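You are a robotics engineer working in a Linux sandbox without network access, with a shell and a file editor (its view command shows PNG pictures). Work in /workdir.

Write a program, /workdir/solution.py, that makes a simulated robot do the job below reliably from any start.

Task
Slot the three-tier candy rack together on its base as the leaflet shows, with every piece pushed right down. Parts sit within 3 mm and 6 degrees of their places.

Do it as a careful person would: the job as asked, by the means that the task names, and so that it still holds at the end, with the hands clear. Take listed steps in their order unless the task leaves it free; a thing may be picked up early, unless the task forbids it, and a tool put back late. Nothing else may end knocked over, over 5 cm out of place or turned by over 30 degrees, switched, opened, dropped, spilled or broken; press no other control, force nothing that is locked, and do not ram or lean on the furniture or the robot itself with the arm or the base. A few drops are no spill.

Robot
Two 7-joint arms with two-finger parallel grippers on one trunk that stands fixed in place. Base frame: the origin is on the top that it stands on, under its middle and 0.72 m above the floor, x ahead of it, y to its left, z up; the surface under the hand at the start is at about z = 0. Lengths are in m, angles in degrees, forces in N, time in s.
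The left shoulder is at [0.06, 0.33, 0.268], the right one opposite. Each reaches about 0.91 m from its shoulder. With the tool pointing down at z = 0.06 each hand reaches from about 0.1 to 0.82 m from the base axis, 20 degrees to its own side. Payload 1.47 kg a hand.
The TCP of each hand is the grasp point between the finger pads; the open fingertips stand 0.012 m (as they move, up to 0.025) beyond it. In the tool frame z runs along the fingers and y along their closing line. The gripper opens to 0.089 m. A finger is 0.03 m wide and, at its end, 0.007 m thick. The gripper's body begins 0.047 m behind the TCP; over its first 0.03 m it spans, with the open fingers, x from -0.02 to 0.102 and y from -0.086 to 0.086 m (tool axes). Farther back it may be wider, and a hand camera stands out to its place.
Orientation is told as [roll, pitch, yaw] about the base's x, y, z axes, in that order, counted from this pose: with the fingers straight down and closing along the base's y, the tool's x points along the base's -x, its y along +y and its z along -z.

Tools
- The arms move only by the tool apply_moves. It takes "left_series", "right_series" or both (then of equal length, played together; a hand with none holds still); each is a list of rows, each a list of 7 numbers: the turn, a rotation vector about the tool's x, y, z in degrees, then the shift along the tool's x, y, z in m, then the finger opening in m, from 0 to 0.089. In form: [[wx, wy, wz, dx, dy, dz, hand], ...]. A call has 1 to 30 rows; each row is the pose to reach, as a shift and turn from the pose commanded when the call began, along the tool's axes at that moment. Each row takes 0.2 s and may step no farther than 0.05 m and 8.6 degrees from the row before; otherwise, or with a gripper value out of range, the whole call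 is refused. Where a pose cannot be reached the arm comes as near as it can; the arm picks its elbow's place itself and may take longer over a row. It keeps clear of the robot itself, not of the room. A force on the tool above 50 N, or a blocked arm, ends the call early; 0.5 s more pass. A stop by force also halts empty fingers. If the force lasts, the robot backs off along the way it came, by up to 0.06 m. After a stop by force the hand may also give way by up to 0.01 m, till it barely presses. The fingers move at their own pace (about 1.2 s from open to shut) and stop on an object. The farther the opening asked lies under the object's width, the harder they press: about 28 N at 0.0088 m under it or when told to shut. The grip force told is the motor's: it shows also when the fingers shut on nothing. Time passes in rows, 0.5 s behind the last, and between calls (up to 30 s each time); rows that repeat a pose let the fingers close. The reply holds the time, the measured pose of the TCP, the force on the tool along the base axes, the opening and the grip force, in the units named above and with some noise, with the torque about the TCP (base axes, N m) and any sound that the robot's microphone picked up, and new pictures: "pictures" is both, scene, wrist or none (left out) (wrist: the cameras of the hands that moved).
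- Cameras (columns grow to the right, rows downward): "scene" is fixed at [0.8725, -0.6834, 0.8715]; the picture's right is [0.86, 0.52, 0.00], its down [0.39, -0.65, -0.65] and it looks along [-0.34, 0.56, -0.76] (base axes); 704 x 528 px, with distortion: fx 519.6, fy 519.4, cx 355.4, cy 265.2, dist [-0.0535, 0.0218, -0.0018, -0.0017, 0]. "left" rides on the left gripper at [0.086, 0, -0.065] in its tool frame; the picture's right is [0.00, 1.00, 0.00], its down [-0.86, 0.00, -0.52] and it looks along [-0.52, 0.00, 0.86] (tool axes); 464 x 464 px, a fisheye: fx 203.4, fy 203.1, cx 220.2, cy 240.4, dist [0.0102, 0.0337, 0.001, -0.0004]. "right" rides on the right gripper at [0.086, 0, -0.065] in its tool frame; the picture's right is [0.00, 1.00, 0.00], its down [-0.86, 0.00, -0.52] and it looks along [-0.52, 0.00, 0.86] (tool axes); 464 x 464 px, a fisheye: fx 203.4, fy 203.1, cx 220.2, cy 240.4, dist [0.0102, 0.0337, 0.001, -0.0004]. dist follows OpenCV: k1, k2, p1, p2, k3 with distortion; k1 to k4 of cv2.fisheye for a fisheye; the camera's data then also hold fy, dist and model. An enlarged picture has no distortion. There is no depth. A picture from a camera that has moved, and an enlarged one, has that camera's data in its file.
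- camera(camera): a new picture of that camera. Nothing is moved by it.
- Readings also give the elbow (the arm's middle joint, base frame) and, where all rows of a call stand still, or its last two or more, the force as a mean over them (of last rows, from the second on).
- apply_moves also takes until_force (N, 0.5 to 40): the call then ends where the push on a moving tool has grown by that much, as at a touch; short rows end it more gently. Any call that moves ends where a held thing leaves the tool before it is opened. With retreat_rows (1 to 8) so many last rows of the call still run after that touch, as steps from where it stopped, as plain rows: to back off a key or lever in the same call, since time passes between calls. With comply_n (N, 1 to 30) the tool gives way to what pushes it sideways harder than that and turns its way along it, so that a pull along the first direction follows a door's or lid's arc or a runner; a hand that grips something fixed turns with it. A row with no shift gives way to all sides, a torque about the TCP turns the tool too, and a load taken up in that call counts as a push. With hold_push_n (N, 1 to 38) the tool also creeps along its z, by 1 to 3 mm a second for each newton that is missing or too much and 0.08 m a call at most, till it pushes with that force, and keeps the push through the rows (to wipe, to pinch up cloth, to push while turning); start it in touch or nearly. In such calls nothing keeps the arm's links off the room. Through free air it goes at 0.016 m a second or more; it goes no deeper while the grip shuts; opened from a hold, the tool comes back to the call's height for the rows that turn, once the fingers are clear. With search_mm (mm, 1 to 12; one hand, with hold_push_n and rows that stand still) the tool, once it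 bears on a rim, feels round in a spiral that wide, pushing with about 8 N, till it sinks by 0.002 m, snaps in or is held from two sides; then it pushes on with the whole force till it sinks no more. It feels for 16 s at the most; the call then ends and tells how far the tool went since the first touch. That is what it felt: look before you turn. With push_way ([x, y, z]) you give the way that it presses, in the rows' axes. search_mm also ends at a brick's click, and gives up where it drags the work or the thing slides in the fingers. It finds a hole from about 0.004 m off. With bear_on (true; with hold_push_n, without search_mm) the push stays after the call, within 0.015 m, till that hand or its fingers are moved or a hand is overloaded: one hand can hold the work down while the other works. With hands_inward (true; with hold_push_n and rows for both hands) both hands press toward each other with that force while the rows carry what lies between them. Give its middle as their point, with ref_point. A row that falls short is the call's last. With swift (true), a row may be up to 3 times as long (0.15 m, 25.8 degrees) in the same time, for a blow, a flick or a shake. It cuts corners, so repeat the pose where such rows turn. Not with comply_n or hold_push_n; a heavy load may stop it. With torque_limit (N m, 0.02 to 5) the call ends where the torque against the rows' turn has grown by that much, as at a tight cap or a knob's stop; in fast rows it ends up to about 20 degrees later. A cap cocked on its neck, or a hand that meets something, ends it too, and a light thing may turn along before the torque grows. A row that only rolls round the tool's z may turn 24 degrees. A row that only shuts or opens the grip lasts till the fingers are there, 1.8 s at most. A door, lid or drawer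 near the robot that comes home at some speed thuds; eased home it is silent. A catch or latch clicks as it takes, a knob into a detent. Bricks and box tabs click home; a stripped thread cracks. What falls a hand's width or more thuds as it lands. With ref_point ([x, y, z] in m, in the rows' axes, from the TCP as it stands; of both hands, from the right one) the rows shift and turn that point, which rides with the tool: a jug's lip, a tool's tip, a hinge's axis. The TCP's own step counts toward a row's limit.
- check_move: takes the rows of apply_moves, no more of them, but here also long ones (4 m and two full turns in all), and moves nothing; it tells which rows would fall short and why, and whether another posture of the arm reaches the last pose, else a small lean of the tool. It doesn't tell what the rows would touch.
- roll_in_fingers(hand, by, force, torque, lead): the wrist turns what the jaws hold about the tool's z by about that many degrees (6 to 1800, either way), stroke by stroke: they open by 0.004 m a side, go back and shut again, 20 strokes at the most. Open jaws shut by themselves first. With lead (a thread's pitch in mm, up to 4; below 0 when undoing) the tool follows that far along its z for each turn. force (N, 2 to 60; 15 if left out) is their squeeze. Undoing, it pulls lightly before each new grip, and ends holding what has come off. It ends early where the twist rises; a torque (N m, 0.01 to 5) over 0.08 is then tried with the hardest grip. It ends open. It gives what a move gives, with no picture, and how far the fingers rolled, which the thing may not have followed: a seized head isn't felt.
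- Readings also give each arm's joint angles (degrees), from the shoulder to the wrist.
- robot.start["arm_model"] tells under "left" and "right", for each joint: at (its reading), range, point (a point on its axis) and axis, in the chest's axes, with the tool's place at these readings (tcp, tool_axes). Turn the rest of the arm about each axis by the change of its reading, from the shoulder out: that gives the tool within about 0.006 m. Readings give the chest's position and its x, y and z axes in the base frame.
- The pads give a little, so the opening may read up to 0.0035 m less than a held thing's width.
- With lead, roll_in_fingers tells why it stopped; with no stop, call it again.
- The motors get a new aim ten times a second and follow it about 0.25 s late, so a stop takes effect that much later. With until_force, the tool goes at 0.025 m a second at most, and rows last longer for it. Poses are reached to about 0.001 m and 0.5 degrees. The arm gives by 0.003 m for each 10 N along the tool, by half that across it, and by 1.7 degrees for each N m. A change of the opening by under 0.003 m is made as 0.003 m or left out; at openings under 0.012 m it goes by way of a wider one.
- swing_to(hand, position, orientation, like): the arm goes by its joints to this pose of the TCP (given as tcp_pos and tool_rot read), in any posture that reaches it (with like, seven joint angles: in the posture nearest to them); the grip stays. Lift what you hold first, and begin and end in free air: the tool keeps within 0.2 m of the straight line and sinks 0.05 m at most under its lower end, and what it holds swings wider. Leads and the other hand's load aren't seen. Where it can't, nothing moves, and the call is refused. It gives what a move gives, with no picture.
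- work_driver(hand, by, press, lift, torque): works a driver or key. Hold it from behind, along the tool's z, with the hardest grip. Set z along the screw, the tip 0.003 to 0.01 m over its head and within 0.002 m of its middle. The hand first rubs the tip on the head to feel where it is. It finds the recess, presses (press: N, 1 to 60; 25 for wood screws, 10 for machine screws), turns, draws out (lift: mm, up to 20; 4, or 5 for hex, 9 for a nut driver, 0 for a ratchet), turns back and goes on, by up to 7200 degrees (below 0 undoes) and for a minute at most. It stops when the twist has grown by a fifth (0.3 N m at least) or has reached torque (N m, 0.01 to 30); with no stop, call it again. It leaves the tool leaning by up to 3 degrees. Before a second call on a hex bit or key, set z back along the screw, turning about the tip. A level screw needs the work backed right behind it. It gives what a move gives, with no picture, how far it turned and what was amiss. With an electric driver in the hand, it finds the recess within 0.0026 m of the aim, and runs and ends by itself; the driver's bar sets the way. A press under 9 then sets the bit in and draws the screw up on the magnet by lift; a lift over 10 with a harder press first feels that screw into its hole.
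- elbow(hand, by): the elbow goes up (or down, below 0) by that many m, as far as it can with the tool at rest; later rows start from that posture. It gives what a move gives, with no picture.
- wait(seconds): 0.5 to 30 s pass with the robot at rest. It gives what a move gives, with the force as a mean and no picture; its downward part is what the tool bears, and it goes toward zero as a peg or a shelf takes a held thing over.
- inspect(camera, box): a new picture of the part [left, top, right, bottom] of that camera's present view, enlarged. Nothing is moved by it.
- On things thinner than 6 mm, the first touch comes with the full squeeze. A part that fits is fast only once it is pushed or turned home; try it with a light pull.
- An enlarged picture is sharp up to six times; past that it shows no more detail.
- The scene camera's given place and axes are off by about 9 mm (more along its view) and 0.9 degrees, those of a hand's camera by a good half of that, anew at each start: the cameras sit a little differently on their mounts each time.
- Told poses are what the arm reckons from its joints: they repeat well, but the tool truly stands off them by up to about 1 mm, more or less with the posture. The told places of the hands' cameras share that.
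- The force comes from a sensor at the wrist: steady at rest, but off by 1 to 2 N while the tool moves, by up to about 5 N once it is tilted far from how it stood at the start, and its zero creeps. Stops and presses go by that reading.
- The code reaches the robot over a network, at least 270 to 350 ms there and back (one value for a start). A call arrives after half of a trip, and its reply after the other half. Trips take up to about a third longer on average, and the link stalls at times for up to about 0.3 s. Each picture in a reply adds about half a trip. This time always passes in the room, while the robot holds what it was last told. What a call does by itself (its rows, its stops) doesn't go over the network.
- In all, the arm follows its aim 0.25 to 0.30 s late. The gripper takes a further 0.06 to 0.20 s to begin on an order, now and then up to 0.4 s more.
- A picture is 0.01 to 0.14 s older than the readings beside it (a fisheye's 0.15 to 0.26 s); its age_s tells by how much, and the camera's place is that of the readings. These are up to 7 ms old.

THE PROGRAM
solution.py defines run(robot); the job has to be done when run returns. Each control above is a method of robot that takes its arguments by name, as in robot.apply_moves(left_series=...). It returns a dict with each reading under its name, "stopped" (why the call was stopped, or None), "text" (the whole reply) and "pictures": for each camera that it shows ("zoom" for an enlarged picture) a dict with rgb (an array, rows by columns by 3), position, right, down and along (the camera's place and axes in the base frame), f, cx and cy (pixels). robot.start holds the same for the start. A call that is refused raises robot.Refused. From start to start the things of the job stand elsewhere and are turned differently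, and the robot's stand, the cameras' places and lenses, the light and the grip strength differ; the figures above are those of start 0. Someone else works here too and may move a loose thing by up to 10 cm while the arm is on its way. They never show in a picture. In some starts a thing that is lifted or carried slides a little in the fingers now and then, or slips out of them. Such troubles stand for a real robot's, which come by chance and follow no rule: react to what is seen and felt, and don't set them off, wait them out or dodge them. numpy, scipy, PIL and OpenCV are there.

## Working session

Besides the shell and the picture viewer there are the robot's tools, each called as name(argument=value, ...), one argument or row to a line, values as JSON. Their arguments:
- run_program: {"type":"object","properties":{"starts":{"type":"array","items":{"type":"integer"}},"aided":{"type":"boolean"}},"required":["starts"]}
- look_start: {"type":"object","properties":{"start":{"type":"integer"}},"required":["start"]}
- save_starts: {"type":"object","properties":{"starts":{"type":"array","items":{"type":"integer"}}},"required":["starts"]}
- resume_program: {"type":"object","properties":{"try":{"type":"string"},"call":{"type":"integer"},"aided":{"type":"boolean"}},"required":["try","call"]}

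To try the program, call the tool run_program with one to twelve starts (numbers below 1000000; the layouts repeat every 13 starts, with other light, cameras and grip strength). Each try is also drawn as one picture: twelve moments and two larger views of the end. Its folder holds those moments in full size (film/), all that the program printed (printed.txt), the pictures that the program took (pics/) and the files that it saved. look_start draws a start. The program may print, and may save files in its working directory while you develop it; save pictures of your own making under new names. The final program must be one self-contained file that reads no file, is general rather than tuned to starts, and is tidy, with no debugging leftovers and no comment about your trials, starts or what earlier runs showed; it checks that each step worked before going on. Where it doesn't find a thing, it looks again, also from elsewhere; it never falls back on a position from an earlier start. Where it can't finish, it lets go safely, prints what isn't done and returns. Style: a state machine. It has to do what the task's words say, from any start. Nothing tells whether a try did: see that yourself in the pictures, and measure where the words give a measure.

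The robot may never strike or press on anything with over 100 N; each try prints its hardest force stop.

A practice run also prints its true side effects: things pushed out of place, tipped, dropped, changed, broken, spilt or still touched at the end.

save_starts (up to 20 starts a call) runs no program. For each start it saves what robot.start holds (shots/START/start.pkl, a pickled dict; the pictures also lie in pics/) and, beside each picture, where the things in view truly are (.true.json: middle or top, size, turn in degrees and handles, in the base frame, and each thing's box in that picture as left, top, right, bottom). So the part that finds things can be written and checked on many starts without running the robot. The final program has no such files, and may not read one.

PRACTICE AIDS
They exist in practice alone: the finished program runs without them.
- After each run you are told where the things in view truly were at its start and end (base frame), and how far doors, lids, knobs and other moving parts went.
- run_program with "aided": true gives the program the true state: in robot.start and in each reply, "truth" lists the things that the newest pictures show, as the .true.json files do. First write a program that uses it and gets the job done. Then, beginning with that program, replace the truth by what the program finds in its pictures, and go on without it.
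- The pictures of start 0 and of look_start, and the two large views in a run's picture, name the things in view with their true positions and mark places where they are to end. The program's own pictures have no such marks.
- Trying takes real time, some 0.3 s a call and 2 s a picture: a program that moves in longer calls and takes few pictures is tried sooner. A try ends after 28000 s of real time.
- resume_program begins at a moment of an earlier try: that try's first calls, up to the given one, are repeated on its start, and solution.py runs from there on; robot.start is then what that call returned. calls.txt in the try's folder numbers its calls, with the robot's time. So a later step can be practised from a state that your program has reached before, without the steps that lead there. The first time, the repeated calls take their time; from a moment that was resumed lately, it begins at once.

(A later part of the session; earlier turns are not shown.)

```bash
cd /workdir/dev && cat p3_arm.py p4_kit.py
```

```text
# ---------------------------------------------------------------- cameras and arms

class Trouble(Exception):
    """Something that the present step cannot put right."""


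def enlarge(robot, camera, view, points, widest=1.0):
    """A new, enlarged picture round some points, from the camera that took `view` and has not moved since."""
    pixels = view.pixels_of(points)
    size = np.array(view.image.shape[1::-1])
    half = size / 2 * np.clip(((np.ptp(pixels, axis=0) + 12) / size).max(), 1 / 6, widest)
    middle = np.clip((pixels.min(0) + pixels.max(0)) / 2, half, size - half)
    reply = robot.inspect(camera=camera, box=[int(v) for v in (*middle - half, *middle + half)])
    close = View(reply["pictures"]["zoom"])
    turn = inverse(view.told) @ close.told
    turn[:3, 3] = 0
    close.pose, close.hiders = view.pose @ turn, list(view.hiders)
    return close


class Kinematics:
    """One arm's chain, to choose postures with the elbow up and the joints well inside their ranges."""

    FREE_JOINTS = [0, 1, 3, 4, 5, 6]

    def __init__(self, start, hand, origin):
        model = start["arm_model"][hand]
        chest = np.eye(4)
        chest[:3, :3], chest[:3, 3] = np.transpose(start["chest axes"]), start["chest position"]
        chest = inverse(origin) @ chest
        self.ahead = heading(chest)
        self.zero = np.array(model["at"], float)
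        self.points = carry(chest, model["point"])
        self.axes = np.array([unit(chest[:3, :3] @ axis) for axis in model["axis"]])
        self.tip = frame(carry(chest, model["tcp"]))
        self.tip[:3, :3] = Rotation.from_matrix(chest[:3, :3] @ np.transpose(model["tool_axes"])).as_matrix()
        self.shoulder = self.points[0]
        self.sense = np.sign(self.axes[0, 2])

    def forward(self, joints):
        pose, points, axes = np.eye(4), [], []
        for point, axis, angle in zip(self.points, self.axes, joints - self.zero):
            points.append(carry(pose, point))
            axes.append(pose[:3, :3] @ axis)
            turn = nudge([0, 0, 0, *axis * angle])
            turn[:3, 3] = point - turn[:3, :3] @ point
            pose = pose @ turn
        return pose @ self.tip, np.array(points), np.array(axes)

    def bearing(self, position):
        return np.degrees(np.arctan2(*(position - self.shoulder)[1::-1]))

    def solve(self, target, near=None):
        """Joint angles for a tool pose, continuing from `near` if given; None if it is out of reach."""
        bearing = self.bearing(target[:3, 3])
        first, last = self.sense * wrap(bearing - self.ahead), self.sense * wrap(bearing - heading(target))
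        joints = np.array([first, 10, 0, 110, 0, 60, last] if near is None else near, float)
        for _ in range(40):
            pose, points, axes = self.forward(joints)
            turn = Rotation.from_matrix(target[:3, :3] @ pose[:3, :3].T).as_rotvec()
            miss = np.r_[target[:3, 3] - pose[:3, 3], 0.3 * turn]
            if np.linalg.norm(miss) < 1e-4:
                return joints if near is not None else wrap(joints)
            slopes = np.vstack([np.cross(axes, pose[:3, 3] - points).T, 0.3 * axes.T])[:, self.FREE_JOINTS]
            step = np.linalg.solve(slopes.T @ slopes + 1e-5 * np.eye(6), slopes.T @ miss)
            joints[self.FREE_JOINTS] += np.degrees(step * min(1, 0.4 / np.abs(step).max()))
        return None

    def strain(self, poses):
        """How awkward a run of tool poses is; infinite where the arm cannot follow it."""
        joints, worst = None, 0.0
        for pose in poses:
            joints = self.solve(pose, joints)
            if joints is None or not 30 < joints[3] < 177 or abs(joints[6]) > 165 or abs(joints[4]) > 150:
                return np.inf
            excess = np.array([abs(joints[6]) - 135, joints[3] - 170, 55 - joints[3]])
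            worst = max(worst, np.sum(np.maximum(excess / 10, 0) ** 2))
        return worst


class Arm:
    """One arm: its readings, the pose last commanded (`aim`), its camera's mount and what it holds.

    Poses are given in the jig's frame; `origin` is where this arm reckons that frame to be. `exit` is the
    pose through which the hand has to leave the place where it is before it may go straight up.
    """

    def __init__(self, robot, hand):
        self.robot, self.hand = robot, hand
        self.origin, self.mount = np.eye(4), CAMERA_MOUNT
        self.chain = Kinematics(robot.start, hand, self.origin)
        self.read(robot.start)
        self.aim, self.opening = self.pose, min(self.gap, 0.089)
        self.calibrated = self.parked = False
        self.exit = self.shape = self.grip = None
        self.slip = np.zeros(6)

    def rebase(self, jig):
        """Go on in the frame that has this pose in the present one."""
        self.origin = self.origin @ jig
        self.aim, self.pose = inverse(jig) @ self.aim, inverse(jig) @ self.pose
        self.chain = Kinematics(self.robot.start, self.hand, self.origin)

    def read(self, reply):
        roll, pitch, yaw = reply[self.hand + "_tool_rot"]
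        self.pose = inverse(self.origin) @ frame(reply[self.hand + "_tcp_pos"], yaw, pitch, roll) @ POINTING_DOWN
        self.force = reply[self.hand + "_force"] @ self.origin[:3, :3]
        self.gap, self.squeeze = reply[self.hand + "_finger_gap"], reply[self.hand + "_gripper_force"]
        self.stopped = reply.get("stopped")
        self.reply = reply

    def feels(self, grip):
        return -4.2 * MM < self.gap - grip.width < 3 * MM and self.squeeze > 8

    def check_load(self):
        if self.grip and not self.feels(self.grip):
            raise Trouble("it slipped out of the fingers")

    def set_fingers(self, opening):
        self.opening = opening
        for _ in range(2):
            self.read(self.robot.apply_moves(**{self.hand + "_series": [[0.0] * 6 + [float(opening)]]}, pictures="none"))
            if not self.stopped:
                break
            self.aim = self.pose

    def take(self, shape, grip, pose):
        """Shut the fingers on a piece that has this pose; tells whether they hold it."""
        self.set_fingers(max(0.0, grip.width - 0.015))
        if self.feels(grip):
            self.shape, self.grip = shape, grip
            self.slip = as_nudge(inverse(self.pose) @ pose @ grip.pose) * [1, 0, 1, 0, 1, 0]
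        return self.grip is not None

    def let_go(self, margin):
        opening, self.grip = min(self.grip.width + 2 * margin, self.grip.opening), None
        self.set_fingers(opening)
        self.aim = self.pose

    @property
    def hold(self):
        """The held piece's pose in the tool's frame."""
        return nudge(self.slip) @ inverse(self.grip.pose)

    def move(self, *legs, opening=None, look=False, **guards):
        """Go through legs of (pose, metres a row). With `look`, come to rest and return the camera's view."""
        self.parked = False
        self.opening = self.opening if opening is None else opening
        poses = [self.aim]
        for pose, step in legs:
            start, change = poses[-1], as_nudge(inverse(poses[-1]) @ pose)
            count = int(np.ceil(max(np.linalg.norm(change[:3]) * MM / step, np.linalg.norm(change[3:]) / 8, 0.01)))
            poses += [between(start, pose, (k + 1) / count) for k in range(count)]
        poses = poses[1:] + poses[-1:] * (2 * look if legs else 1)
        while poses:
            part, poses = poses[:30], poses[30:]
            changes = [as_nudge(inverse(self.aim) @ pose) for pose in part]
            rows = [[*map(float, c[3:]), *map(float, c[:3] * MM), float(self.opening)] for c in changes]
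            self.read(self.robot.apply_moves(**{self.hand + "_series": rows}, **guards,
                                             pictures="wrist" if look and not poses else "none"))
            miss = as_nudge(inverse(part[-1]) @ self.pose)
            astray = np.linalg.norm(miss[:3]) > 8 or np.linalg.norm(miss[3:]) > 4
            self.aim = self.pose if self.stopped or astray or "comply_n" in guards else part[-1]
            self.check_load()
            if (self.stopped or astray) and not guards:
                raise Trouble(f"the {self.hand} arm cannot follow its path")
            if self.stopped:
                return self.move(look=True) if look else None
        return self.view(self.reply["pictures"][self.hand]) if look else None

    def swing(self, pose):
        """Go to a pose by the joints, into a posture with the elbow up."""
        joints = self.chain.solve(pose)
        if joints is None:
            raise Trouble(f"a pose is out of the {self.hand} arm's reach")
        told = self.origin @ pose @ POINTING_DOWN
        angles = Rotation.from_matrix(told[:3, :3]).as_euler("xyz", degrees=True)
        self.parked = False
        self.read(self.robot.swing_to(hand=self.hand, position=told[:3, 3].tolist(),
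                                      orientation=angles.tolist(), like=joints.tolist()))
        self.aim = self.pose if self.stopped else pose
        self.check_load()
        if self.stopped:
            raise Trouble(f"the {self.hand} arm met something on its way")

    def within_reach(self, pose):
        """The pose, drawn towards the shoulder as far as the arm needs."""
        inward = unit((self.chain.shoulder - pose[:3, 3]) * [1, 1, 0])
        for distance in np.arange(0, 0.2, 0.01):
            candidate = moved(pose, *inward * distance)
            joints = self.chain.solve(candidate)
            if joints is not None and joints[3] > 38:
                return candidate
        return pose

    def view(self, picture):
        """The hand camera's picture, placed by the tool's pose and the calibrated mount."""
        view = View(picture)
        view.tool = inverse(self.origin) @ view.told @ inverse(CAMERA_MOUNT)
        view.tool[:3, 3] = self.pose[:3, 3]
        view.pose = view.tool @ self.mount
        view.hiders = [(pose, boxes[1:]) for pose, boxes in hand_solids(view.tool, self.gap)]
        return view

    def solids(self, pose):
        """The hand and what it holds, with the tool at this pose."""
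        return hand_solids(pose, self.gap) + (self.shape.at(pose @ self.hold) if self.grip else [])

    def lookout(self, eye, target):
        """The tool's pose that puts the camera at `eye` with `target` in plain sight beside the fingers, if any."""
        outward = frame(yaw=self.chain.bearing(eye))[:3, 0]
        for inward, turn in itertools.product((0, 0.04, 0.08, 0.12), (0, 30, -30)):
            place = eye - inward * outward
            pose = pointing(place, target - place, outward) @ frame(yaw=turn) @ frame(pitch=8) @ frame(-CAMERA_MOUNT[:3, 3])
            if self.chain.strain([pose]) < 5:
                return pose
        return None


# ---------------------------------------------------------------- the kit and how it is gripped (mm)

def tightness(gap):
    """The cost of passing something at this distance."""
    return np.inf if gap < 0.2 * MM else 3 * max(0.0, 1 - gap / (3 * MM))


class Grip:
    """A way to hold a piece; `pose` is the tool's and `ways` are the directions to come in by, in the piece's frame.

    A final grip can set the piece into the rack. A flush one ends at the far face of a piece that lies flat.
    """

    def __init__(self, pose, ways, width, margin, cost, final, flush):
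        self.pose, self.ways, self.cost, self.final, self.flush = pose, ways, cost, final, flush
        self.width, self.opening = width * MM, (width + 2 * margin) * MM


def grips(width, closing, places, cost=0.0, tilts=(0,), margin=8.0, final=False, flush=False):
    """Grips with the camera to either side; a place is where the fingertips come and the way they point."""
    made = []
    for (tips, along), tilt, side in itertools.product(places, sorted({*tilts, *-np.array(tilts)}), (1, -1)):
        way = nudge([0, 0, 0, *closing * tilt])[:3, :3] @ along
        pose = pointing((np.array(tips) - along * 14 * abs(np.sin(tilt * DEG))) * MM, way, np.cross(side * closing, way))
        made.append(Grip(advanced(pose, -fingertip(width * MM)), [along, way][:1 + (tilt != 0)], width, margin,
                         cost + abs(tilt) / 10 + abs(tips[0]) / 40, final, flush))
    return made


def edge_grips(width, closing, thickness, places, cost=0.0, margin=7.0):
    """Grips across an upright board's edges, from either face."""
    return grips(width, closing, [((x, side * (thickness / 2 - 0.5), z), side * EY) for x, z in places for side in (1, -1)],
                 cost, margin=margin, flush=True)


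def side_grips():
    tiers = list(zip(TIER_X, TIER_Z))
    return (grips(9, EY, [((x, 0, z - 14), -EZ) for x, z in tiers], tilts=(0, 20), final=True)
            + grips(9, EY, [((8, 0, 22), EZ), ((-86, 0, 50), EX), ((88, 0, 20), -EX)], tilts=(0, 20, 40))
            + edge_grips(30, EX, 9, [(x, z + 17.5) for x, z in tiers], margin=4)
            + edge_grips(30, EX, 9, [(x, -17.5) for x in FEET_X], cost=2))


def shelf_grips():
    def across(depth, **options):
        return grips(55, EY, [((x, 0, -depth), -EZ) for x in (0, -45, 45)], tilts=(0, 10, 20), final=True, **options)

    faces = [((x, side * 8, -4.5), -side * EY) for x in (-60, 0, 60) for side in (1, -1)]
    faces += [((side * 100, 0, -4.5), -side * EX) for side in (1, -1)]
    return (across(16) + across(8.5, cost=1, flush=True) + across(8.5, cost=2, flush=True, margin=3)
            + grips(SHELF_THICKNESS, EZ, faces, tilts=(0, 30)))


def panel_grips(height, depth):
    faces = [((x, 0, 22), EZ) for x in (-60, 0, 60)] + [((side * 98, 0, height / 2 + 6), -side * EX) for side in (1, -1)]
    across = edge_grips(height, EZ, 6, [(x, height / 2) for x in range(-75, 76, 25)]) if height < 80 else []
    return (grips(6, EY, [((x, 0, height - depth), -EZ) for x in (0, -45, 45)], tilts=(0, 20), final=True)
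            + grips(6, EY, faces, tilts=(0, 20, 40)) + across
            + edge_grips(15, EX, 6, [(-112.5, -5.5), (112.5, -5.5)], cost=3, margin=1.2))


def divider_grips():
    made = grips(6, EY, [((x, 0, 6), -EZ) for x in (0, -10, 10)], tilts=(0, 15, 30, 45), final=True)
    made += grips(6, EY, [((0, 0, 3), EZ), ((-13, 0, 12), EX), ((13, 0, 12), -EX)], tilts=(0, 30))
    for margin, cost in ((7, 0), (2.5, 1)):
        made += edge_grips(52, EX, 6, [(0, 9)], cost, margin) + edge_grips(52, EX, 6, [(0, -2), (0, 20)], cost + 1, margin)
        made += edge_grips(26, EZ, 6, [(-29.5, 13), (29.5, 13)], cost + 2, margin)
        made += edge_grips(34, EZ, 6, [(x, 9) for x in (0, -10, 10)], cost, margin)
    return made


class Kind:
    """Where the jig keeps one kind of piece, how it can be gripped and how deep it goes into its slots."""

    def __init__(self, stock, ways, entry, reversible=True):
        self.stock, self.grips, self.entry, self.reversible = stock, ways, entry * MM, reversible

    @functools.cache
    def partners(self, grip):
        """The final grips with which the other hand can take over a piece held with this one, and at what cost."""
        giver = [solid for back, gap in ((0, grip.width), (0, grip.opening), (0.03, grip.opening))
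                 for solid in hand_solids(advanced(grip.pose, -back), gap)]
        gaps = {other: min(clearance(hand_solids(advanced(other.pose, -back), other.opening), giver) for back in (0, 0.025))
                for other in self.grips if other.final and not other.flush}
        return {other: other.cost + tightness(gap / 5) for other, gap in gaps.items() if gap > 3.5 * MM}


class Piece:
    """A piece of the rack: where it belongs and where it was last seen, both in the jig's frame.

    `passes` tells of an edge that it has to pass closely on its way down: that edge's height, and how far
    the piece is held towards the front above and below it.
    """

    def __init__(self, name, kind, shape, goal, passes=None):
        self.name, self.kind, self.shape, self.goal = name, kind, shape, goal
        self.passes = None if passes is None else np.array(passes) * MM
        self.pose = None
        self.done = self.loose = self.lost = False
        self.spurned = collections.Counter()

    def solids(self):
        return self.shape.at(self.pose)

    def middle(self):
        return carry(self.pose, self.shape.middle)

    def found_at(self, pose):
        """Note where a lost piece has turned up; a shelf is the same either side up."""
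        if self.shape in (SHELF, TOP_SHELF) and pose[2, 2] < 0:
            pose = pose @ frame((0, 0, -SHELF_THICKNESS * MM), roll=180)
        self.pose, self.lost, self.loose = pose, False, True

    def goals(self):
        return (self.goal, self.goal @ HALF_TURN)[:1 + self.kind.reversible]


def kit():
    """The pieces in the leaflet's order."""
    sides = Kind([spot(x, -300, -1, -90) for x in (-130, -78)], side_grips(), FOOT_DEPTH, reversible=False)
    shelves = Kind([spot(x, 300, 4, 90) for x in (-49, 36, 121)], shelf_grips(), TAB_HEIGHT)
    lips = Kind([spot(x, -300, BOARD_Z, 90) for x in (130, 78, 26)], panel_grips(LIP_HEIGHT, 14), NOTCH_DEPTH)
    header = Kind([spot(-26, -300, BOARD_Z, 90)], panel_grips(HEADER_HEIGHT, 28), NOTCH_DEPTH)
    dividers = Kind([spot(-130, 208 + 46 * k, -5) for k in range(5)], divider_grips(), DIVIDER_TAB)
    tops = [z + SHELF_THICKNESS for z in TIER_Z]
    panels = [spot(x, 0, z - NOTCH_DEPTH, 90) for x, z in zip(NOTCH_X, NOTCH_Z)]
    backs = [z - NOTCH_DEPTH + height for z, height in zip(NOTCH_Z[1:], (LIP_HEIGHT, LIP_HEIGHT, HEADER_HEIGHT))]
    lanes = [(0, -LANE_Y), (0, LANE_Y), (1, -LANE_Y), (1, LANE_Y), (2, 0)]
    pieces = [Piece(name, sides, SIDE, spot(0, y, 0)) for name, y in (("left side", SIDE_Y), ("right side", -SIDE_Y))]
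    pieces += [Piece(f"shelf {k + 1}", shelves, shape, spot(TIER_X[k], 0, tops[k], 90))
               for k, shape in enumerate((SHELF, SHELF, TOP_SHELF))]
    pieces += [Piece(f"lip {k + 1}", lips, LIP, panels[k], (tops[k], 2, -1)) for k in range(3)]
    pieces += [Piece("header", header, HEADER, panels[3], (tops[2], -2, 1))]
    pieces += [Piece(f"divider {k + 1}", dividers, DIVIDER, spot(TIER_X[tier], y, tops[tier]), (backs[tier], 3, 0))
               for k, (tier, y) in enumerate(lanes)]
    for kind in (sides, shelves, lips, header, dividers):
        for piece, pose in zip([p for p in pieces if p.kind is kind], kind.stock):
            piece.pose = pose
    return pieces
```

```bash
cd /workdir/dev && sed -n 1,330p p5_job.py
```

```text
# ---------------------------------------------------------------- the job

PARK_HEIGHT = 0.33
LOOK_BACK, ENTRY_BACK = 0.07, 0.15
STANDING = (3, 3, 1, 0.5, 0.5, 2)
LOOSE = (5, 5, 5, 4, 4, 4)
SETBACKS_ALLOWED = 8


class Job:
    """The state machine: each state does one step, checks it and returns the state to go on with.

    A step that fails raises Trouble; `recover` then goes on from what the hands feel.
    """

    def __init__(self, robot):
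        self.robot = robot
        self.arms = [Arm(robot, hand) for hand in ("right", "left")]
        self.scene = View(robot.start["pictures"]["scene"])
        self.views = [arm.view(robot.start["pictures"][arm.hand]) for arm in self.arms] + [self.scene]
        self.pieces = kit()
        self.leaflet = self.piece = self.arm = self.grip = self.way = None
        self.direct, self.drift = False, np.eye(4)
        self.setbacks = collections.Counter()

    def run(self):
        state = self.survey
        while state is not None:
            try:
                state = state()
            except (Trouble, self.robot.Refused) as trouble:
                print(f"{self.piece.name if self.piece else 'Looking round'}: {trouble}")
                self.setbacks[self.piece] += 1
                if state in (self.give_up, self.finish):
                    state = self.finish if state == self.give_up else None
                elif self.setbacks[self.piece] > SETBACKS_ALLOWED:
                    state = self.give_up
                elif self.piece:
                    state = self.recover
        missing = [piece.name for piece in self.pieces if not piece.done]
        print("Not done: " + ", ".join(missing) if missing else "The rack is assembled.")

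    # ------------------------------------------------------------ what is where

    def things(self):
        """All known things but the piece at hand, as (shape, pose)."""
        known = [(JIG, np.eye(4)), (BASE, np.eye(4))] + [(LEAFLET, self.leaflet)] * (self.leaflet is not None)
        return known + [(p.shape, p.pose) for p in self.pieces if p is not self.piece and not p.lost]

    def solids(self, margin=0.0):
        """The solids of those things, the leaflet's with a margin round them."""
        return [(part, boxes + np.array([[-margin], [margin]]) * (shape is LEAFLET))
                for shape, pose in self.things() for part, boxes in shape.at(pose)]

    def other(self, arm):
        return self.arms[arm is self.arms[0]]

    def nearest_arm(self, point):
        return min(self.arms, key=lambda arm: np.linalg.norm(arm.chain.shoulder - point))

    # ------------------------------------------------------------ getting about

    def aloft(self, arm, pose):
        """The pose raised until the hand and its load are well above everything."""
        top = max(0.25 if self.leaflet is None else 0.2, corners_of(self.solids())[:, 2].max())
        return arm.within_reach(moved(pose, z=max(0.0, top + 0.06 - corners_of(arm.solids(pose))[:, 2].min())))

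    def travel(self, arm, pose):
        """Leave the present place, go up and swing over to above a pose."""
        if arm.exit is not None:
            arm.move((arm.exit, 0.025))
            arm.exit = None
        above = self.aloft(arm, arm.aim)
        if above[2, 3] > arm.aim[2, 3] + 0.003:
            arm.move((above, 0.045))
        arm.swing(self.aloft(arm, pose))

    def park(self, arm):
        if not arm.parked:
            bearing = arm.chain.ahead + (35 if arm.hand == "left" else -35)
            place = carry(frame(arm.chain.shoulder * [1, 1, 0], bearing), (0.38, 0, PARK_HEIGHT))
            self.travel(arm, tool(place, bearing + 180))
            arm.parked = True

    def work_with(self, arm):
        """Make this the working arm, with the other one out of its way."""
        self.park(self.other(arm))
        self.arm = arm

    def stand_off(self, distance):
        """The tool's pose this far before the planned grip."""
        return moved(self.piece.pose @ self.grip.pose, *-distance * self.piece.pose[:3, :3] @ self.way)

    def come_in(self):
        """Bring the open hand to where its way to the piece begins, and look from there."""
        arm, entry = self.arm, self.arm.within_reach(self.stand_off(ENTRY_BACK))
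        self.travel(arm, entry)
        return arm.move((entry, 0.04), opening=self.grip.opening, look=True)

    # ------------------------------------------------------------ planning

    def plan(self):
        """Choose the arm, the grip, the way in and the way round that are free and strain the joints least."""
        piece, options = self.piece, []
        obstacles = self.solids(margin=0.008)

        @functools.cache
        def entering(grip, k):
            start = advanced(piece.pose @ grip.pose, -0.0025 * grip.flush)
            way = piece.pose[:3, :3] @ grip.ways[k]
            poses = [moved(start, *-back * way) for back in (0, 0.02, 0.04, LOOK_BACK, 0.11, ENTRY_BACK)]
            poses += [moved(poses[-1], z=up) for up in (0.04, 0.08, 0.12)]
            worst = 0.0
            for pose in poses:
                if worst < np.inf:
                    worst = max(worst, tightness(clearance(hand_solids(pose, grip.opening), obstacles)))
            return worst, poses[3], piece.pose @ grip.pose

        def hardship(arm, grip, k, goal):
            cost, *path = entering(grip, k)
            if cost < np.inf and goal is not None:
                end = goal @ grip.pose
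                high = moved(end, z=0.1)
                return cost + self.placing(grip, goal) + arm.chain.strain(path + [between(path[1], high, 0.5), high, end])
            if cost < np.inf:
                cost += arm.chain.strain(path)
            if cost < np.inf:
                cost += min(piece.kind.partners(grip).values(), default=10 if grip.flush else np.inf)
            return cost

        for arm, grip in itertools.product(self.arms, piece.kind.grips):
            start = piece.pose @ grip.pose
            cost = (grip.cost + 3 * piece.spurned[grip] + 3 * (1 + start[2, 2])
                    + 14 * np.linalg.norm((start[:3, 3] - arm.chain.shoulder)[:2])
                    + 0.5 * (arm is not self.arm) + 0.3 * (grip is not self.grip))
            for k, goal in itertools.product(range(len(grip.ways)), piece.goals() * grip.final + (None,)):
                turn = 630 if goal is None else np.linalg.norm(as_nudge(inverse(piece.pose) @ goal)[3:])
                if start[2, 2] < 0.1:
                    options.append((cost + k + turn / 90, arm, grip, k, goal))
        best = (np.inf,)
        for cost, *option in sorted(options, key=lambda option: option[0]):
            if cost < best[0]:
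                best = min(best, (cost + hardship(*option), *option), key=lambda option: option[0])
        if best[0] == np.inf:
            raise Trouble("no hand can get at it")
        _, arm, self.grip, k, goal = best
        self.way, self.direct = self.grip.ways[k], goal is not None
        piece.goal = goal if self.direct else piece.goal
        return arm

    def placing(self, grip, goal):
        """The cost of setting the piece into the rack with this grip, best with the camera before the rack."""
        end = goal @ grip.pose
        gap = clearance(hand_solids(end, min(grip.opening, grip.width + 0.012)), self.solids(margin=0.008))
        return tightness(gap) + (end[0, 0] < -0.5)

    def meetings(self, giver):
        """Ways to pass the piece to the other hand, as (cost, its grip, the goal, the piece's pose)."""
        piece, taker = self.piece, self.other(giver)
        across = unit(taker.chain.shoulder - giver.chain.shoulder)
        ahead = frame(yaw=giver.chain.ahead)[:3, 0]
        middle = (giver.chain.shoulder + taker.chain.shoulder) / 2 + 0.32 * ahead + 0.1 * EZ
        for grip, nearness in piece.kind.partners(giver.grip).items():
            cost, k = min((self.placing(grip, goal) + taker.chain.strain([moved(goal @ grip.pose, z=z) for z in (0.1, 0)]), k)
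                          for k, goal in enumerate(piece.goals()))
            giving, taking = inverse(giver.hold), grip.pose
            own = pointing((giving + taking)[:3, 3] / 2, (giving - taking)[:3, 2], (giving + taking)[:3, 2] + 0.01 * EY)
            for lean in (0, 30, -30, 60) if cost < np.inf else ():
                pose = pointing(middle, across, np.sin(lean * DEG) * ahead - np.cos(lean * DEG) * EZ) @ inverse(own)
                strain = giver.chain.strain([pose @ giving, advanced(pose @ giving, -0.1)])
                strain += taker.chain.strain([advanced(pose @ taking, -ENTRY_BACK), pose @ taking])
                yield cost + strain + nearness + 3 * piece.spurned[grip] + abs(lean) / 30, grip, piece.goals()[k], pose

    # ------------------------------------------------------------ seeing

    def overlook(self, points):
        """An enlarged picture of these points from the scene camera."""
        view = enlarge(self.robot, "scene", self.scene, points)
        view.hiders = [solid for arm in self.arms for solid in hand_solids(arm.pose, arm.gap)]
        return view

    def close_up(self, view, centre, radius):
        """An enlarged picture round a point from the working hand's camera, which has just taken `view`."""
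        rim = centre + radius * np.vstack([view.pose[:3, :2].T, -view.pose[:3, :2].T])
        close = enlarge(self.robot, self.arm.hand, view, rim, widest=0.65)
        close.hiders += hand_solids(self.other(self.arm).pose, self.other(self.arm).gap)
        return close

    def look_from(self, eyes, centre, radius):
        """Enlarged pictures round a point from each of these places that the working hand can reach."""
        arm, views = self.arm, []
        for eye in eyes:
            pose = arm.lookout(np.array(eye), centre)
            if pose is not None:
                self.travel(arm, pose)
                views.append(self.close_up(arm.move(opening=0.012, look=True), centre, radius))
        return views

    def look_round(self, centre, radius, count=5):
        self.work_with(self.nearest_arm(centre))
        bearing = self.arm.chain.bearing(centre)
        eyes = [centre * [1, 1, 0] + carry(frame(yaw=bearing + turn), (out, 0, 0.37))
                for turn, out in ((180, 0.2), (100, 0.17), (260, 0.17), (0, 0.06), (180, 0.06))[:count]]
        return self.look_from(eyes, centre, radius)

    def match(self, views, pose, spread, **options):
        return Match(views, self.piece.shape, pose, spread, self.solids(), **options)

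    def convincing(self, found):
        if found.shape in (SHELF, TOP_SHELF) and abs(found.pose[2, 2]) > 0.7:
            rival = Match([s.view for s in found.sightings], TOP_SHELF if found.shape is SHELF else SHELF, found.pose,
                          STANDING, self.solids())
            return found.support > 0.6 and found.slots > max(0.5, rival.slots)
        return found.support > 0.4

    def recognise(self, view, spread):
        """Measure the piece in a new view, with the earlier ones if it is loose; tells whether it is there."""
        piece = self.piece
        if piece.loose:
            self.views = self.views[-4:] + [self.close_up(view, piece.middle(), piece.shape.radius + 0.015)]
            found = self.match(self.views, piece.pose, LOOSE, reaches=(10, 6, 4, 2.5, 1.5, 1.5))
            there = found.support > 0.4 and support(found.sightings[-1:], found.change) > 0.3
        else:
            found = self.match([view], piece.pose, spread)
            there, found.pose = self.convincing(found), frame(found.pose[:3, 3], heading(found.pose))
        if there:
            piece.pose = found.pose
        return there

    def identify(self, view):
        """Pick the piece out where it should be, or else in the place of another one of its kind."""
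        piece = self.piece
        if self.recognise(view, STANDING):
            return True
        for twin in self.pieces:
            if twin.kind is piece.kind and twin is not piece and not (twin.done or twin.loose or piece.loose):
                piece.pose, twin.pose = twin.pose, piece.pose
                if self.recognise(view, STANDING):
                    return True
                piece.pose, twin.pose = twin.pose, piece.pose
        return False

    def discover(self, views, centre, radius):
        """The best match for the piece among the edges that the known things don't explain, if there is one."""
        piece, solids = self.piece, self.solids()
        for view in views:
            view.ignore(self.things())
        guesses = likely_poses(views, piece.shape, centre, radius) + piece.kind.stock + [piece.goal]
        matches = [self.match(views, guess, LOOSE, reaches=(8, 5, 3, 2, 1.5)) for guess in guesses]
        matches = [m for m in matches if m.seen > 0.15 and clearance(piece.shape.at(m.pose), solids) > -3 * MM]
        found = max(matches, key=lambda m: m.support, default=None)
        return found if found and found.support > 0.55 else None

    def measure(self, wrist):
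        """Measure how the piece sits in the fingers (`slip`) and how the arm is off against the rack (`drift`)."""
        arm, shape, others = self.arm, self.piece.shape, self.solids()
        grip, pose = inverse(arm.grip.pose), wrist.tool @ arm.hold
        scene = self.overlook(carry(pose, shape.points))
        rack = [Sighting(wrist, part, lambda x, place=place: inverse(wrist.tool @ nudge(x[6:]) @ arm.mount) @ place,
                         others + shape.at(pose))
                for part, place in [(BASE, np.eye(4))] + [(p.shape, p.pose) for p in self.pieces if p.done]]
        held = [Sighting(wrist, shape, lambda x: inverse(arm.mount) @ nudge(x[:6]) @ grip, others),
                Sighting(scene, shape, lambda x: inverse(scene.pose) @ wrist.tool @ nudge(x[6:]) @ nudge(x[:6]) @ grip, others)]
        arm_spread, slip_spread = (1, 1, 1, 0.2, 0.2, 0.2), (3, 1, 5, 0.5, 3, 0.5)
        kept, _ = fit(rack, np.r_[arm.slip, np.zeros(6)], (0,) * 6 + arm_spread)
        downward = np.r_[-wrist.tool[2, :3] * [1, 0, 1], np.zeros(9)]
        sunk = best_of(held, kept + np.arange(-4, 16, 0.5)[:, None] * downward, 1.5)
        anyhow = best_of(held, grid(kept, {0: (9, 1.5), 2: (10.5, 1.5), 4: (10, 1)}), 2.0)
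        results = []
        for x, doubt in ((kept, 0.0), (sunk, 0.01), (anyhow, 0.08)):
            x = best_of(held, grid(x, {1: (2, 0.4), 5: (1, 0.33)}), 1.0)
            x = best_of(held, grid(x, {0: (1.5, 0.5), 2: (1.5, 0.5), 4: (1, 0.33)}), 1.0)
            x, _ = fit(rack + held, x, slip_spread + arm_spread, (3, 2, 1.5, 1.5), np.r_[arm.slip * [1, 0, 1, 0, 1, 0], [0] * 6])
            results.append((support(held, x) - doubt, x))
        quality, x = max(results, key=lambda result: result[0])
        arm.slip, self.drift = x[:6], wrist.tool @ nudge(x[6:]) @ inverse(wrist.tool)
        return quality

    def examine(self, views):
        """Make sure that the piece sits in its place; if it doesn't, note where it is."""
        piece = self.piece
        found = self.match(views, piece.goal, (2, 2, 2, 1, 1, 1))
        raised = self.match(views, moved(piece.goal, z=0.012), LOOSE, spans={2: (14, 2), 4: (8, 1)})
        found = raised if raised.support > found.support + 0.1 else found
        piece.lost = found.support < 0.35
        piece.done = not piece.lost and np.abs(as_nudge(inverse(piece.goal) @ found.pose)).max() < 2.5
        piece.pose, piece.loose, self.views = piece.goal if piece.done else found.pose, not piece.done, []
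        if not piece.done:
            raise Trouble("it does not sit in its place")

    def tool_for(self, x=0.0, z=0.0):
        """The tool's pose that holds the piece this far from its place."""
        return inverse(self.drift) @ moved(self.piece.goal, x=x, z=z) @ inverse(self.arm.hold)

    def above_seat(self):
        return (self.drift @ self.arm.pose @ self.arm.hold)[2, 3] - self.piece.goal[2, 3]

    def hover(self):
        """How far before and above its place the piece is held for measuring."""
        piece = self.piece
        if piece.passes is None:
            return 0.0, piece.kind.entry + 0.01
        return piece.passes[1], piece.passes[0] - piece.goal[2, 3] + 0.01

    def touch_down(self):
        """Lower what the working hand holds until it bears, and let go of it there."""
        arm, piece = self.arm, self.piece
        depth = corners_of(arm.solids(arm.aim))[:, 2].min() - TABLE_Z * MM
        arm.move((moved(arm.aim, z=-depth - 0.005), 0.004), until_force=4)
        piece.pose, piece.loose, self.views = arm.pose @ arm.hold, True, []
        arm.let_go(0.008)
        arm.exit = advanced(arm.aim, -LOOK_BACK)

    # ------------------------------------------------------------ states: getting to know the place

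    def survey(self):
        """Find the base, first in the pictures at hand and then from above the table."""
        lookouts = [(arm, x) for x in (0.35, 0.5) for arm in self.arms]
        while self.views or lookouts:
            if self.views:
                view = self.views.pop(0)
            else:
                arm, x = lookouts.pop(0)
                self.work_with(arm)
                self.travel(arm, tool((x, arm.chain.shoulder[1] / 3, PARK_HEIGHT), 180))
                view = arm.move(look=True)
            guesses = scan(view, BASE, frame((0.5, 0, 0.03)), 0.4, range(0, 360, 4), cell=3 * MM)
            best = max((Match([view], BASE, pose, (10, 10, 15, 1, 1, 3)) for pose in guesses),
```

```bash
cd /workdir/dev && sed -n 331,620p p5_job.py
```

```text
                       key=lambda found: found.support + found.slots)
            if best.support > 0.87 and best.slots > 0.87 and best.seen > 0.8:
                for arm in self.arms:
                    arm.rebase(frame(best.pose[:3, 3], heading(best.pose)))
                return self.calibrate
        raise Trouble("the base is not to be seen")

    def calibrate(self):
        """Look at the bare base from five poses to learn one hand camera's mount and the base's exact pose."""
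        arm = next(arm for arm in self.arms if not arm.calibrated)
        self.work_with(arm)
        centre = frame(yaw=arm.chain.bearing(np.zeros(3)))
        poses = [arm.within_reach(centre @ tool(position, 180 + turn, tilt)) for position, turn, tilt in (
            ((-0.04, -0.15, 0.24), -45, 0), ((0, 0, 0.14), -90, 0), ((-0.09, 0, 0.14), 0, 20),
            ((0, 0, 0.14), 90, 0), ((-0.04, 0.15, 0.24), 45, 0))]
        self.travel(arm, poses[0])
        views = [arm.move((pose, 0.04), opening=0.025, look=True) for pose in poses]
        guesses = scan(views[1], BASE, np.eye(4), 0.05, [*range(-4, 5, 2), *range(176, 185, 2)], count=2)
        quality, mount, jig = max((hand_eye(views, guess) for guess in guesses), key=lambda result: result[0])
        if quality < 0.85:
            raise Trouble("the base cannot be measured")
        arm.mount, arm.calibrated = mount, True
        for other in self.arms:
            if other is arm or not other.calibrated:
                other.rebase(jig)
        return self.scout if all(arm.calibrated for arm in self.arms) else self.calibrate

    def scout(self):
        """Find the leaflet, which stands by the dividers and may lean over them."""
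        centre = np.array([-0.2, 0.4, 0.1])
        self.work_with(self.nearest_arm(centre))
        eyes = [(-0.14, 0.02, 0.37), (-0.12, 0.12, 0.5), (0.1, 0.05, 0.5), (0.1, 0.05, 0.37)]
        views = self.look_from(eyes, centre, 0.35)
        for view in views:
            view.ignore(self.things())
        matches = [Match(views, LEAFLET, guess, (10, 10, 10, 4, 4, 4), self.solids(), reaches=(10, 6, 4, 2.5, 1.5))
                   for guess in likely_poses(views, LEAFLET, centre, 0.3)] if len(views) > 2 else []
        found = max(matches, key=lambda m: m.support * m.seen, default=None)
        self.leaflet = found.pose if found and found.support > 0.5 else None
        return self.register

    def register(self):
        """Find the base in the scene camera's enlarged picture, which places that camera in the jig's frame."""
        for arm in self.arms:
            self.park(arm)
        self.scene.pose = inverse(self.arms[0].origin) @ self.scene.told
        view = self.overlook(BASE.points * 1.2)
        stock = [solid for piece in self.pieces for solid in piece.solids()]
        found = max((Match([view], BASE, moved(guess, x, y), (10, 10, 20, 1.5, 1.5, 2), stock, reaches=(12, 8, 4, 2, 1.5))
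                     for guess in scan(view, BASE, np.eye(4), 0.08, range(-3, 4), count=3)
                     for x, y in itertools.product((-0.004, 0, 0.004), repeat=2)),
                    key=lambda found: found.support + found.slots)
        if min(found.support, found.slots) < 0.93 - 0.02 * self.setbacks[None]:
            raise Trouble("the scene camera does not show the base clearly")
        self.scene.pose = inverse(found.pose) @ self.scene.pose
        return self.choose

    # ------------------------------------------------------------ states: one piece

    def choose(self):
        self.piece = next((piece for piece in self.pieces if not piece.done), None)
        return self.find if self.piece else self.inspect

    def find(self):
        """Go to where the piece should be and look for it."""
        if self.piece.lost:
            return self.search
        arm = self.plan()
        for _ in range(4):
            self.work_with(arm)
            if not self.identify(self.come_in()):
                self.piece.lost = True
                return self.search
            arm = self.plan()
            change = as_nudge(inverse(arm.aim) @ arm.within_reach(self.stand_off(ENTRY_BACK)))
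            if arm is self.arm and np.abs(change).max() < 20:
                return self.approach
        raise Trouble("it is not seen twice in the same place")

    def search(self):
        """Look for a piece that has fallen or been moved: round its last place first, then all along the board."""
        piece = self.piece
        last = piece.middle() * [1, 1, 0]
        places = [np.array([x, y, 0]) for x in (0.05, -0.2) for y in (-0.4, -0.2, 0, 0.2, 0.4)]
        for centre in [last] + sorted(places, key=lambda place: np.linalg.norm(place - last)):
            views = self.look_round(centre + 0.03 * EZ, 0.2)
            found = self.discover(views, centre + 0.03 * EZ, 0.2) if len(views) > 2 else None
            if found:
                piece.found_at(found.pose)
                self.views = views
                return self.find
        self.setbacks[piece] += SETBACKS_ALLOWED // 2
        raise Trouble("it is nowhere to be seen")

    def approach(self):
        """Come close to the piece and measure it again."""
        arm = self.arm
        arm.exit = arm.within_reach(self.stand_off(ENTRY_BACK))
        view = arm.move((arm.exit, 0.02), (self.stand_off(LOOK_BACK), 0.03), opening=self.grip.opening, look=True)
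        if not self.recognise(view, (3, 3, 0.5, 0.2, 0.2, 2)):
            raise Trouble("it is not where it was")
        return self.grasp

    def grasp(self):
        """Bring the open fingers round the piece, shut them and check that they hold it."""
        piece, arm, grip = self.piece, self.arm, self.grip
        growth = fingertip(grip.width) - fingertip(grip.opening)
        if grip.flush:
            arm.move((self.stand_off(0.05), 0.01), (self.stand_off(0.012), 0.005), (self.stand_off(-growth - 0.003), 0.0015),
                     until_force=4)
            depth = (inverse(self.stand_off(0)) @ arm.pose)[2, 3] - growth
            free = depth > -0.0035
            if free:
                arm.move((self.stand_off(-depth), 0.003))
        else:
            arm.move((self.stand_off(0.05), 0.01), (self.stand_off(0), 0.005), until_force=7)
            free = not arm.stopped
        if not (free and arm.take(piece.shape, grip, piece.pose)):
            piece.spurned[grip] += 1
            arm.set_fingers(grip.opening)
            arm.move((self.stand_off(LOOK_BACK), 0.015))
            raise Trouble("the fingers missed it" if free else "the fingers met something")
        giver = self.other(arm)
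        if giver.grip:
            giver.let_go(0.008)
            giver.move((advanced(giver.aim, -0.04), 0.01), (advanced(giver.aim, -0.1), 0.025))
            arm.exit = None
            self.park(giver)
            return self.transport
        return self.lift

    def lift(self):
        """Raise the piece out of where it stands and bring it into the open."""
        arm = self.arm
        arm.move((moved(arm.aim, z=0.036), 0.005), until_force=15)
        if arm.stopped:
            self.piece.spurned[arm.grip] += 1
            self.touch_down()
            raise Trouble("it is caught on something")
        if arm.exit is not None:
            arm.move((at_height(arm.exit, max(arm.exit[2, 3], arm.aim[2, 3])), 0.03))
            arm.exit = None
        return self.transport if self.direct else self.hand_over

    def hand_over(self):
        """Hold the piece out between the arms, for the other hand to take it as the rack needs it."""
        piece, giver = self.piece, self.arm
        cost, grip, goal, pose = min(self.meetings(giver), key=lambda meeting: meeting[0], default=(np.inf,) * 4)
        if cost == np.inf:
            return self.put_down
        self.travel(giver, pose @ inverse(giver.hold))
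        view = giver.move((pose @ inverse(giver.hold), 0.02), look=True)
        found = self.match([view], giver.pose @ giver.hold, LOOSE, reaches=(10, 6, 4, 2.5, 1.5))
        piece.pose, piece.goal, piece.loose, self.views = found.pose, goal, True, [view]
        self.arm, self.grip, self.way, self.direct = self.other(giver), grip, grip.ways[-1], True
        if not self.recognise(self.come_in(), LOOSE):
            raise Trouble("the second hand does not see it")
        return self.approach

    def put_down(self):
        """Lay the piece flat on a free part of the board or the table, where it can be gripped anew."""
        arm = self.arm
        places = [tool((x, y, 0.06), yaw) for x, y in ((0.08, 0.3), (-0.28, -0.05)) for yaw in range(0, 360, 45)]
        pose = min(places, key=lambda place: arm.chain.strain([place]) + tightness(
            clearance(arm.solids(moved(place, z=-0.03)), self.solids(margin=0.02)) / 5))
        self.travel(arm, pose)
        arm.move((pose, 0.03))
        self.touch_down()
        return self.find

    def transport(self):
        """Carry the piece over its place, no higher than it has to go."""
        arm, obstacles = self.arm, self.solids()
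        self.drift = np.eye(4)
        end = self.tool_for(*self.hover())
        for height in np.arange(max(arm.aim[2, 3], end[2, 3] + 0.02), 0.6, 0.015):
            up, over = (arm.within_reach(at_height(pose, height)) for pose in (arm.aim, end))
            path = [between(up, over, part) for part in np.linspace(0, 1, 15)]
            if all(clearance(arm.solids(pose), obstacles) > 0.025 for pose in path):
                break
        if arm.chain.strain(path[::2]) < np.inf and up[2, 2] < -0.6:
            self.measure(arm.move((up, 0.03), (up, 0.03), (over, 0.035), look=True))
        else:
            self.travel(arm, over)
            self.measure(arm.move((over, 0.03), look=True))
        return self.align

    def align(self):
        """Hold the piece just above its slots and measure it there until it is in line."""
        arm = self.arm
        for _ in range(4):
            hover = self.tool_for(*self.hover())
            level = arm.within_reach(at_height(hover, max(hover[2, 3] + 0.015, arm.aim[2, 3])))
            clear = at_height(hover, min(level[2, 3], hover[2, 3] + 0.06))
            arm.move((level, 0.01), (clear, 0.025), (moved(hover, z=0.015), 0.015))
            self.measure(arm.move((hover, 0.005), until_force=6, look=True))
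            if np.abs(as_nudge(inverse(arm.aim) @ self.tool_for(*self.hover()))).max() < 1.5:
                break
        return self.insert

    def insert(self):
        """Lower the piece into its slots, giving way sideways, and push it down onto its seat."""
        piece, arm = self.piece, self.arm
        aside, lift = self.hover()
        if piece.passes is not None:
            arm.move((self.tool_for(aside, lift - 0.002), 0.004), (self.tool_for(aside, lift - 0.014), 0.004), until_force=6)
            if arm.stopped:
                raise Trouble("it meets the rack on its way down")
            aside, lift = piece.passes[2], lift - 0.01
        arm.move((self.tool_for(aside, lift - 0.004), 0.004))
        arm.move((self.tool_for(aside, -0.01), 0.0022), until_force=10, comply_n=1.5)
        if abs(self.above_seat()) > 0.0025:
            self.measure(arm.move(look=True))
        if 0.0025 < self.above_seat() < piece.kind.entry + 0.003:
            arm.move(hold_push_n=10, search_mm=3, push_way=(-arm.aim[2, :3]).tolist())
            arm.aim = arm.pose
        if self.above_seat() > 0.0025:
            raise Trouble(f"it stops {self.above_seat() / MM:.0f} mm above its seat")
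        return self.release

    def release(self):
        """Let go, draw back and check in the pictures that the piece sits in its place."""
        piece, arm = self.piece, self.arm
        arm.let_go(0.006)
        piece.pose, piece.loose = piece.goal, True
        view = arm.move((moved(arm.aim, z=0.03), 0.015), (moved(arm.aim, z=LOOK_BACK), 0.03), look=True)
        self.examine([view, self.overlook(carry(piece.goal, piece.shape.points))])
        return self.choose

    def recover(self):
        """Go on from what the hands feel: with the piece if one of them still holds it, else by finding it anew."""
        piece, reply = self.piece, self.robot.wait(seconds=1)
        for arm in self.arms:
            arm.read(reply)
            arm.aim = arm.pose
            if arm.grip and not arm.feels(arm.grip):
                piece.pose, piece.lost, arm.grip = arm.pose @ arm.hold, True, None
        holder = next((arm for arm in self.arms if arm.grip), None)
        if holder is None:
            return self.find
        piece.lost = False
        if holder is not self.arm:
            piece.spurned[self.grip] += 1
            self.direct = False
        self.work_with(holder)
        return self.lift

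    # ------------------------------------------------------------ states: the end

    def inspect(self):
        """Look the finished rack over once more."""
        views = self.look_round(0.08 * EZ, 0.17, count=3)
        self.park(self.arm)
        views.append(self.overlook(np.vstack([carry(p.goal, p.shape.points) for p in self.pieces])))
        for self.piece in self.pieces:
            self.examine(views)
        return self.finish

    def give_up(self):
        """Set down whatever is still held."""
        for arm in self.arms:
            if arm.grip and arm.feels(arm.grip):
                self.work_with(arm)
                self.touch_down()
        return self.finish

    def finish(self):
        for arm in self.arms:
            arm.grip = None
            self.park(arm)


def run(robot):
    Job(robot).run()
```

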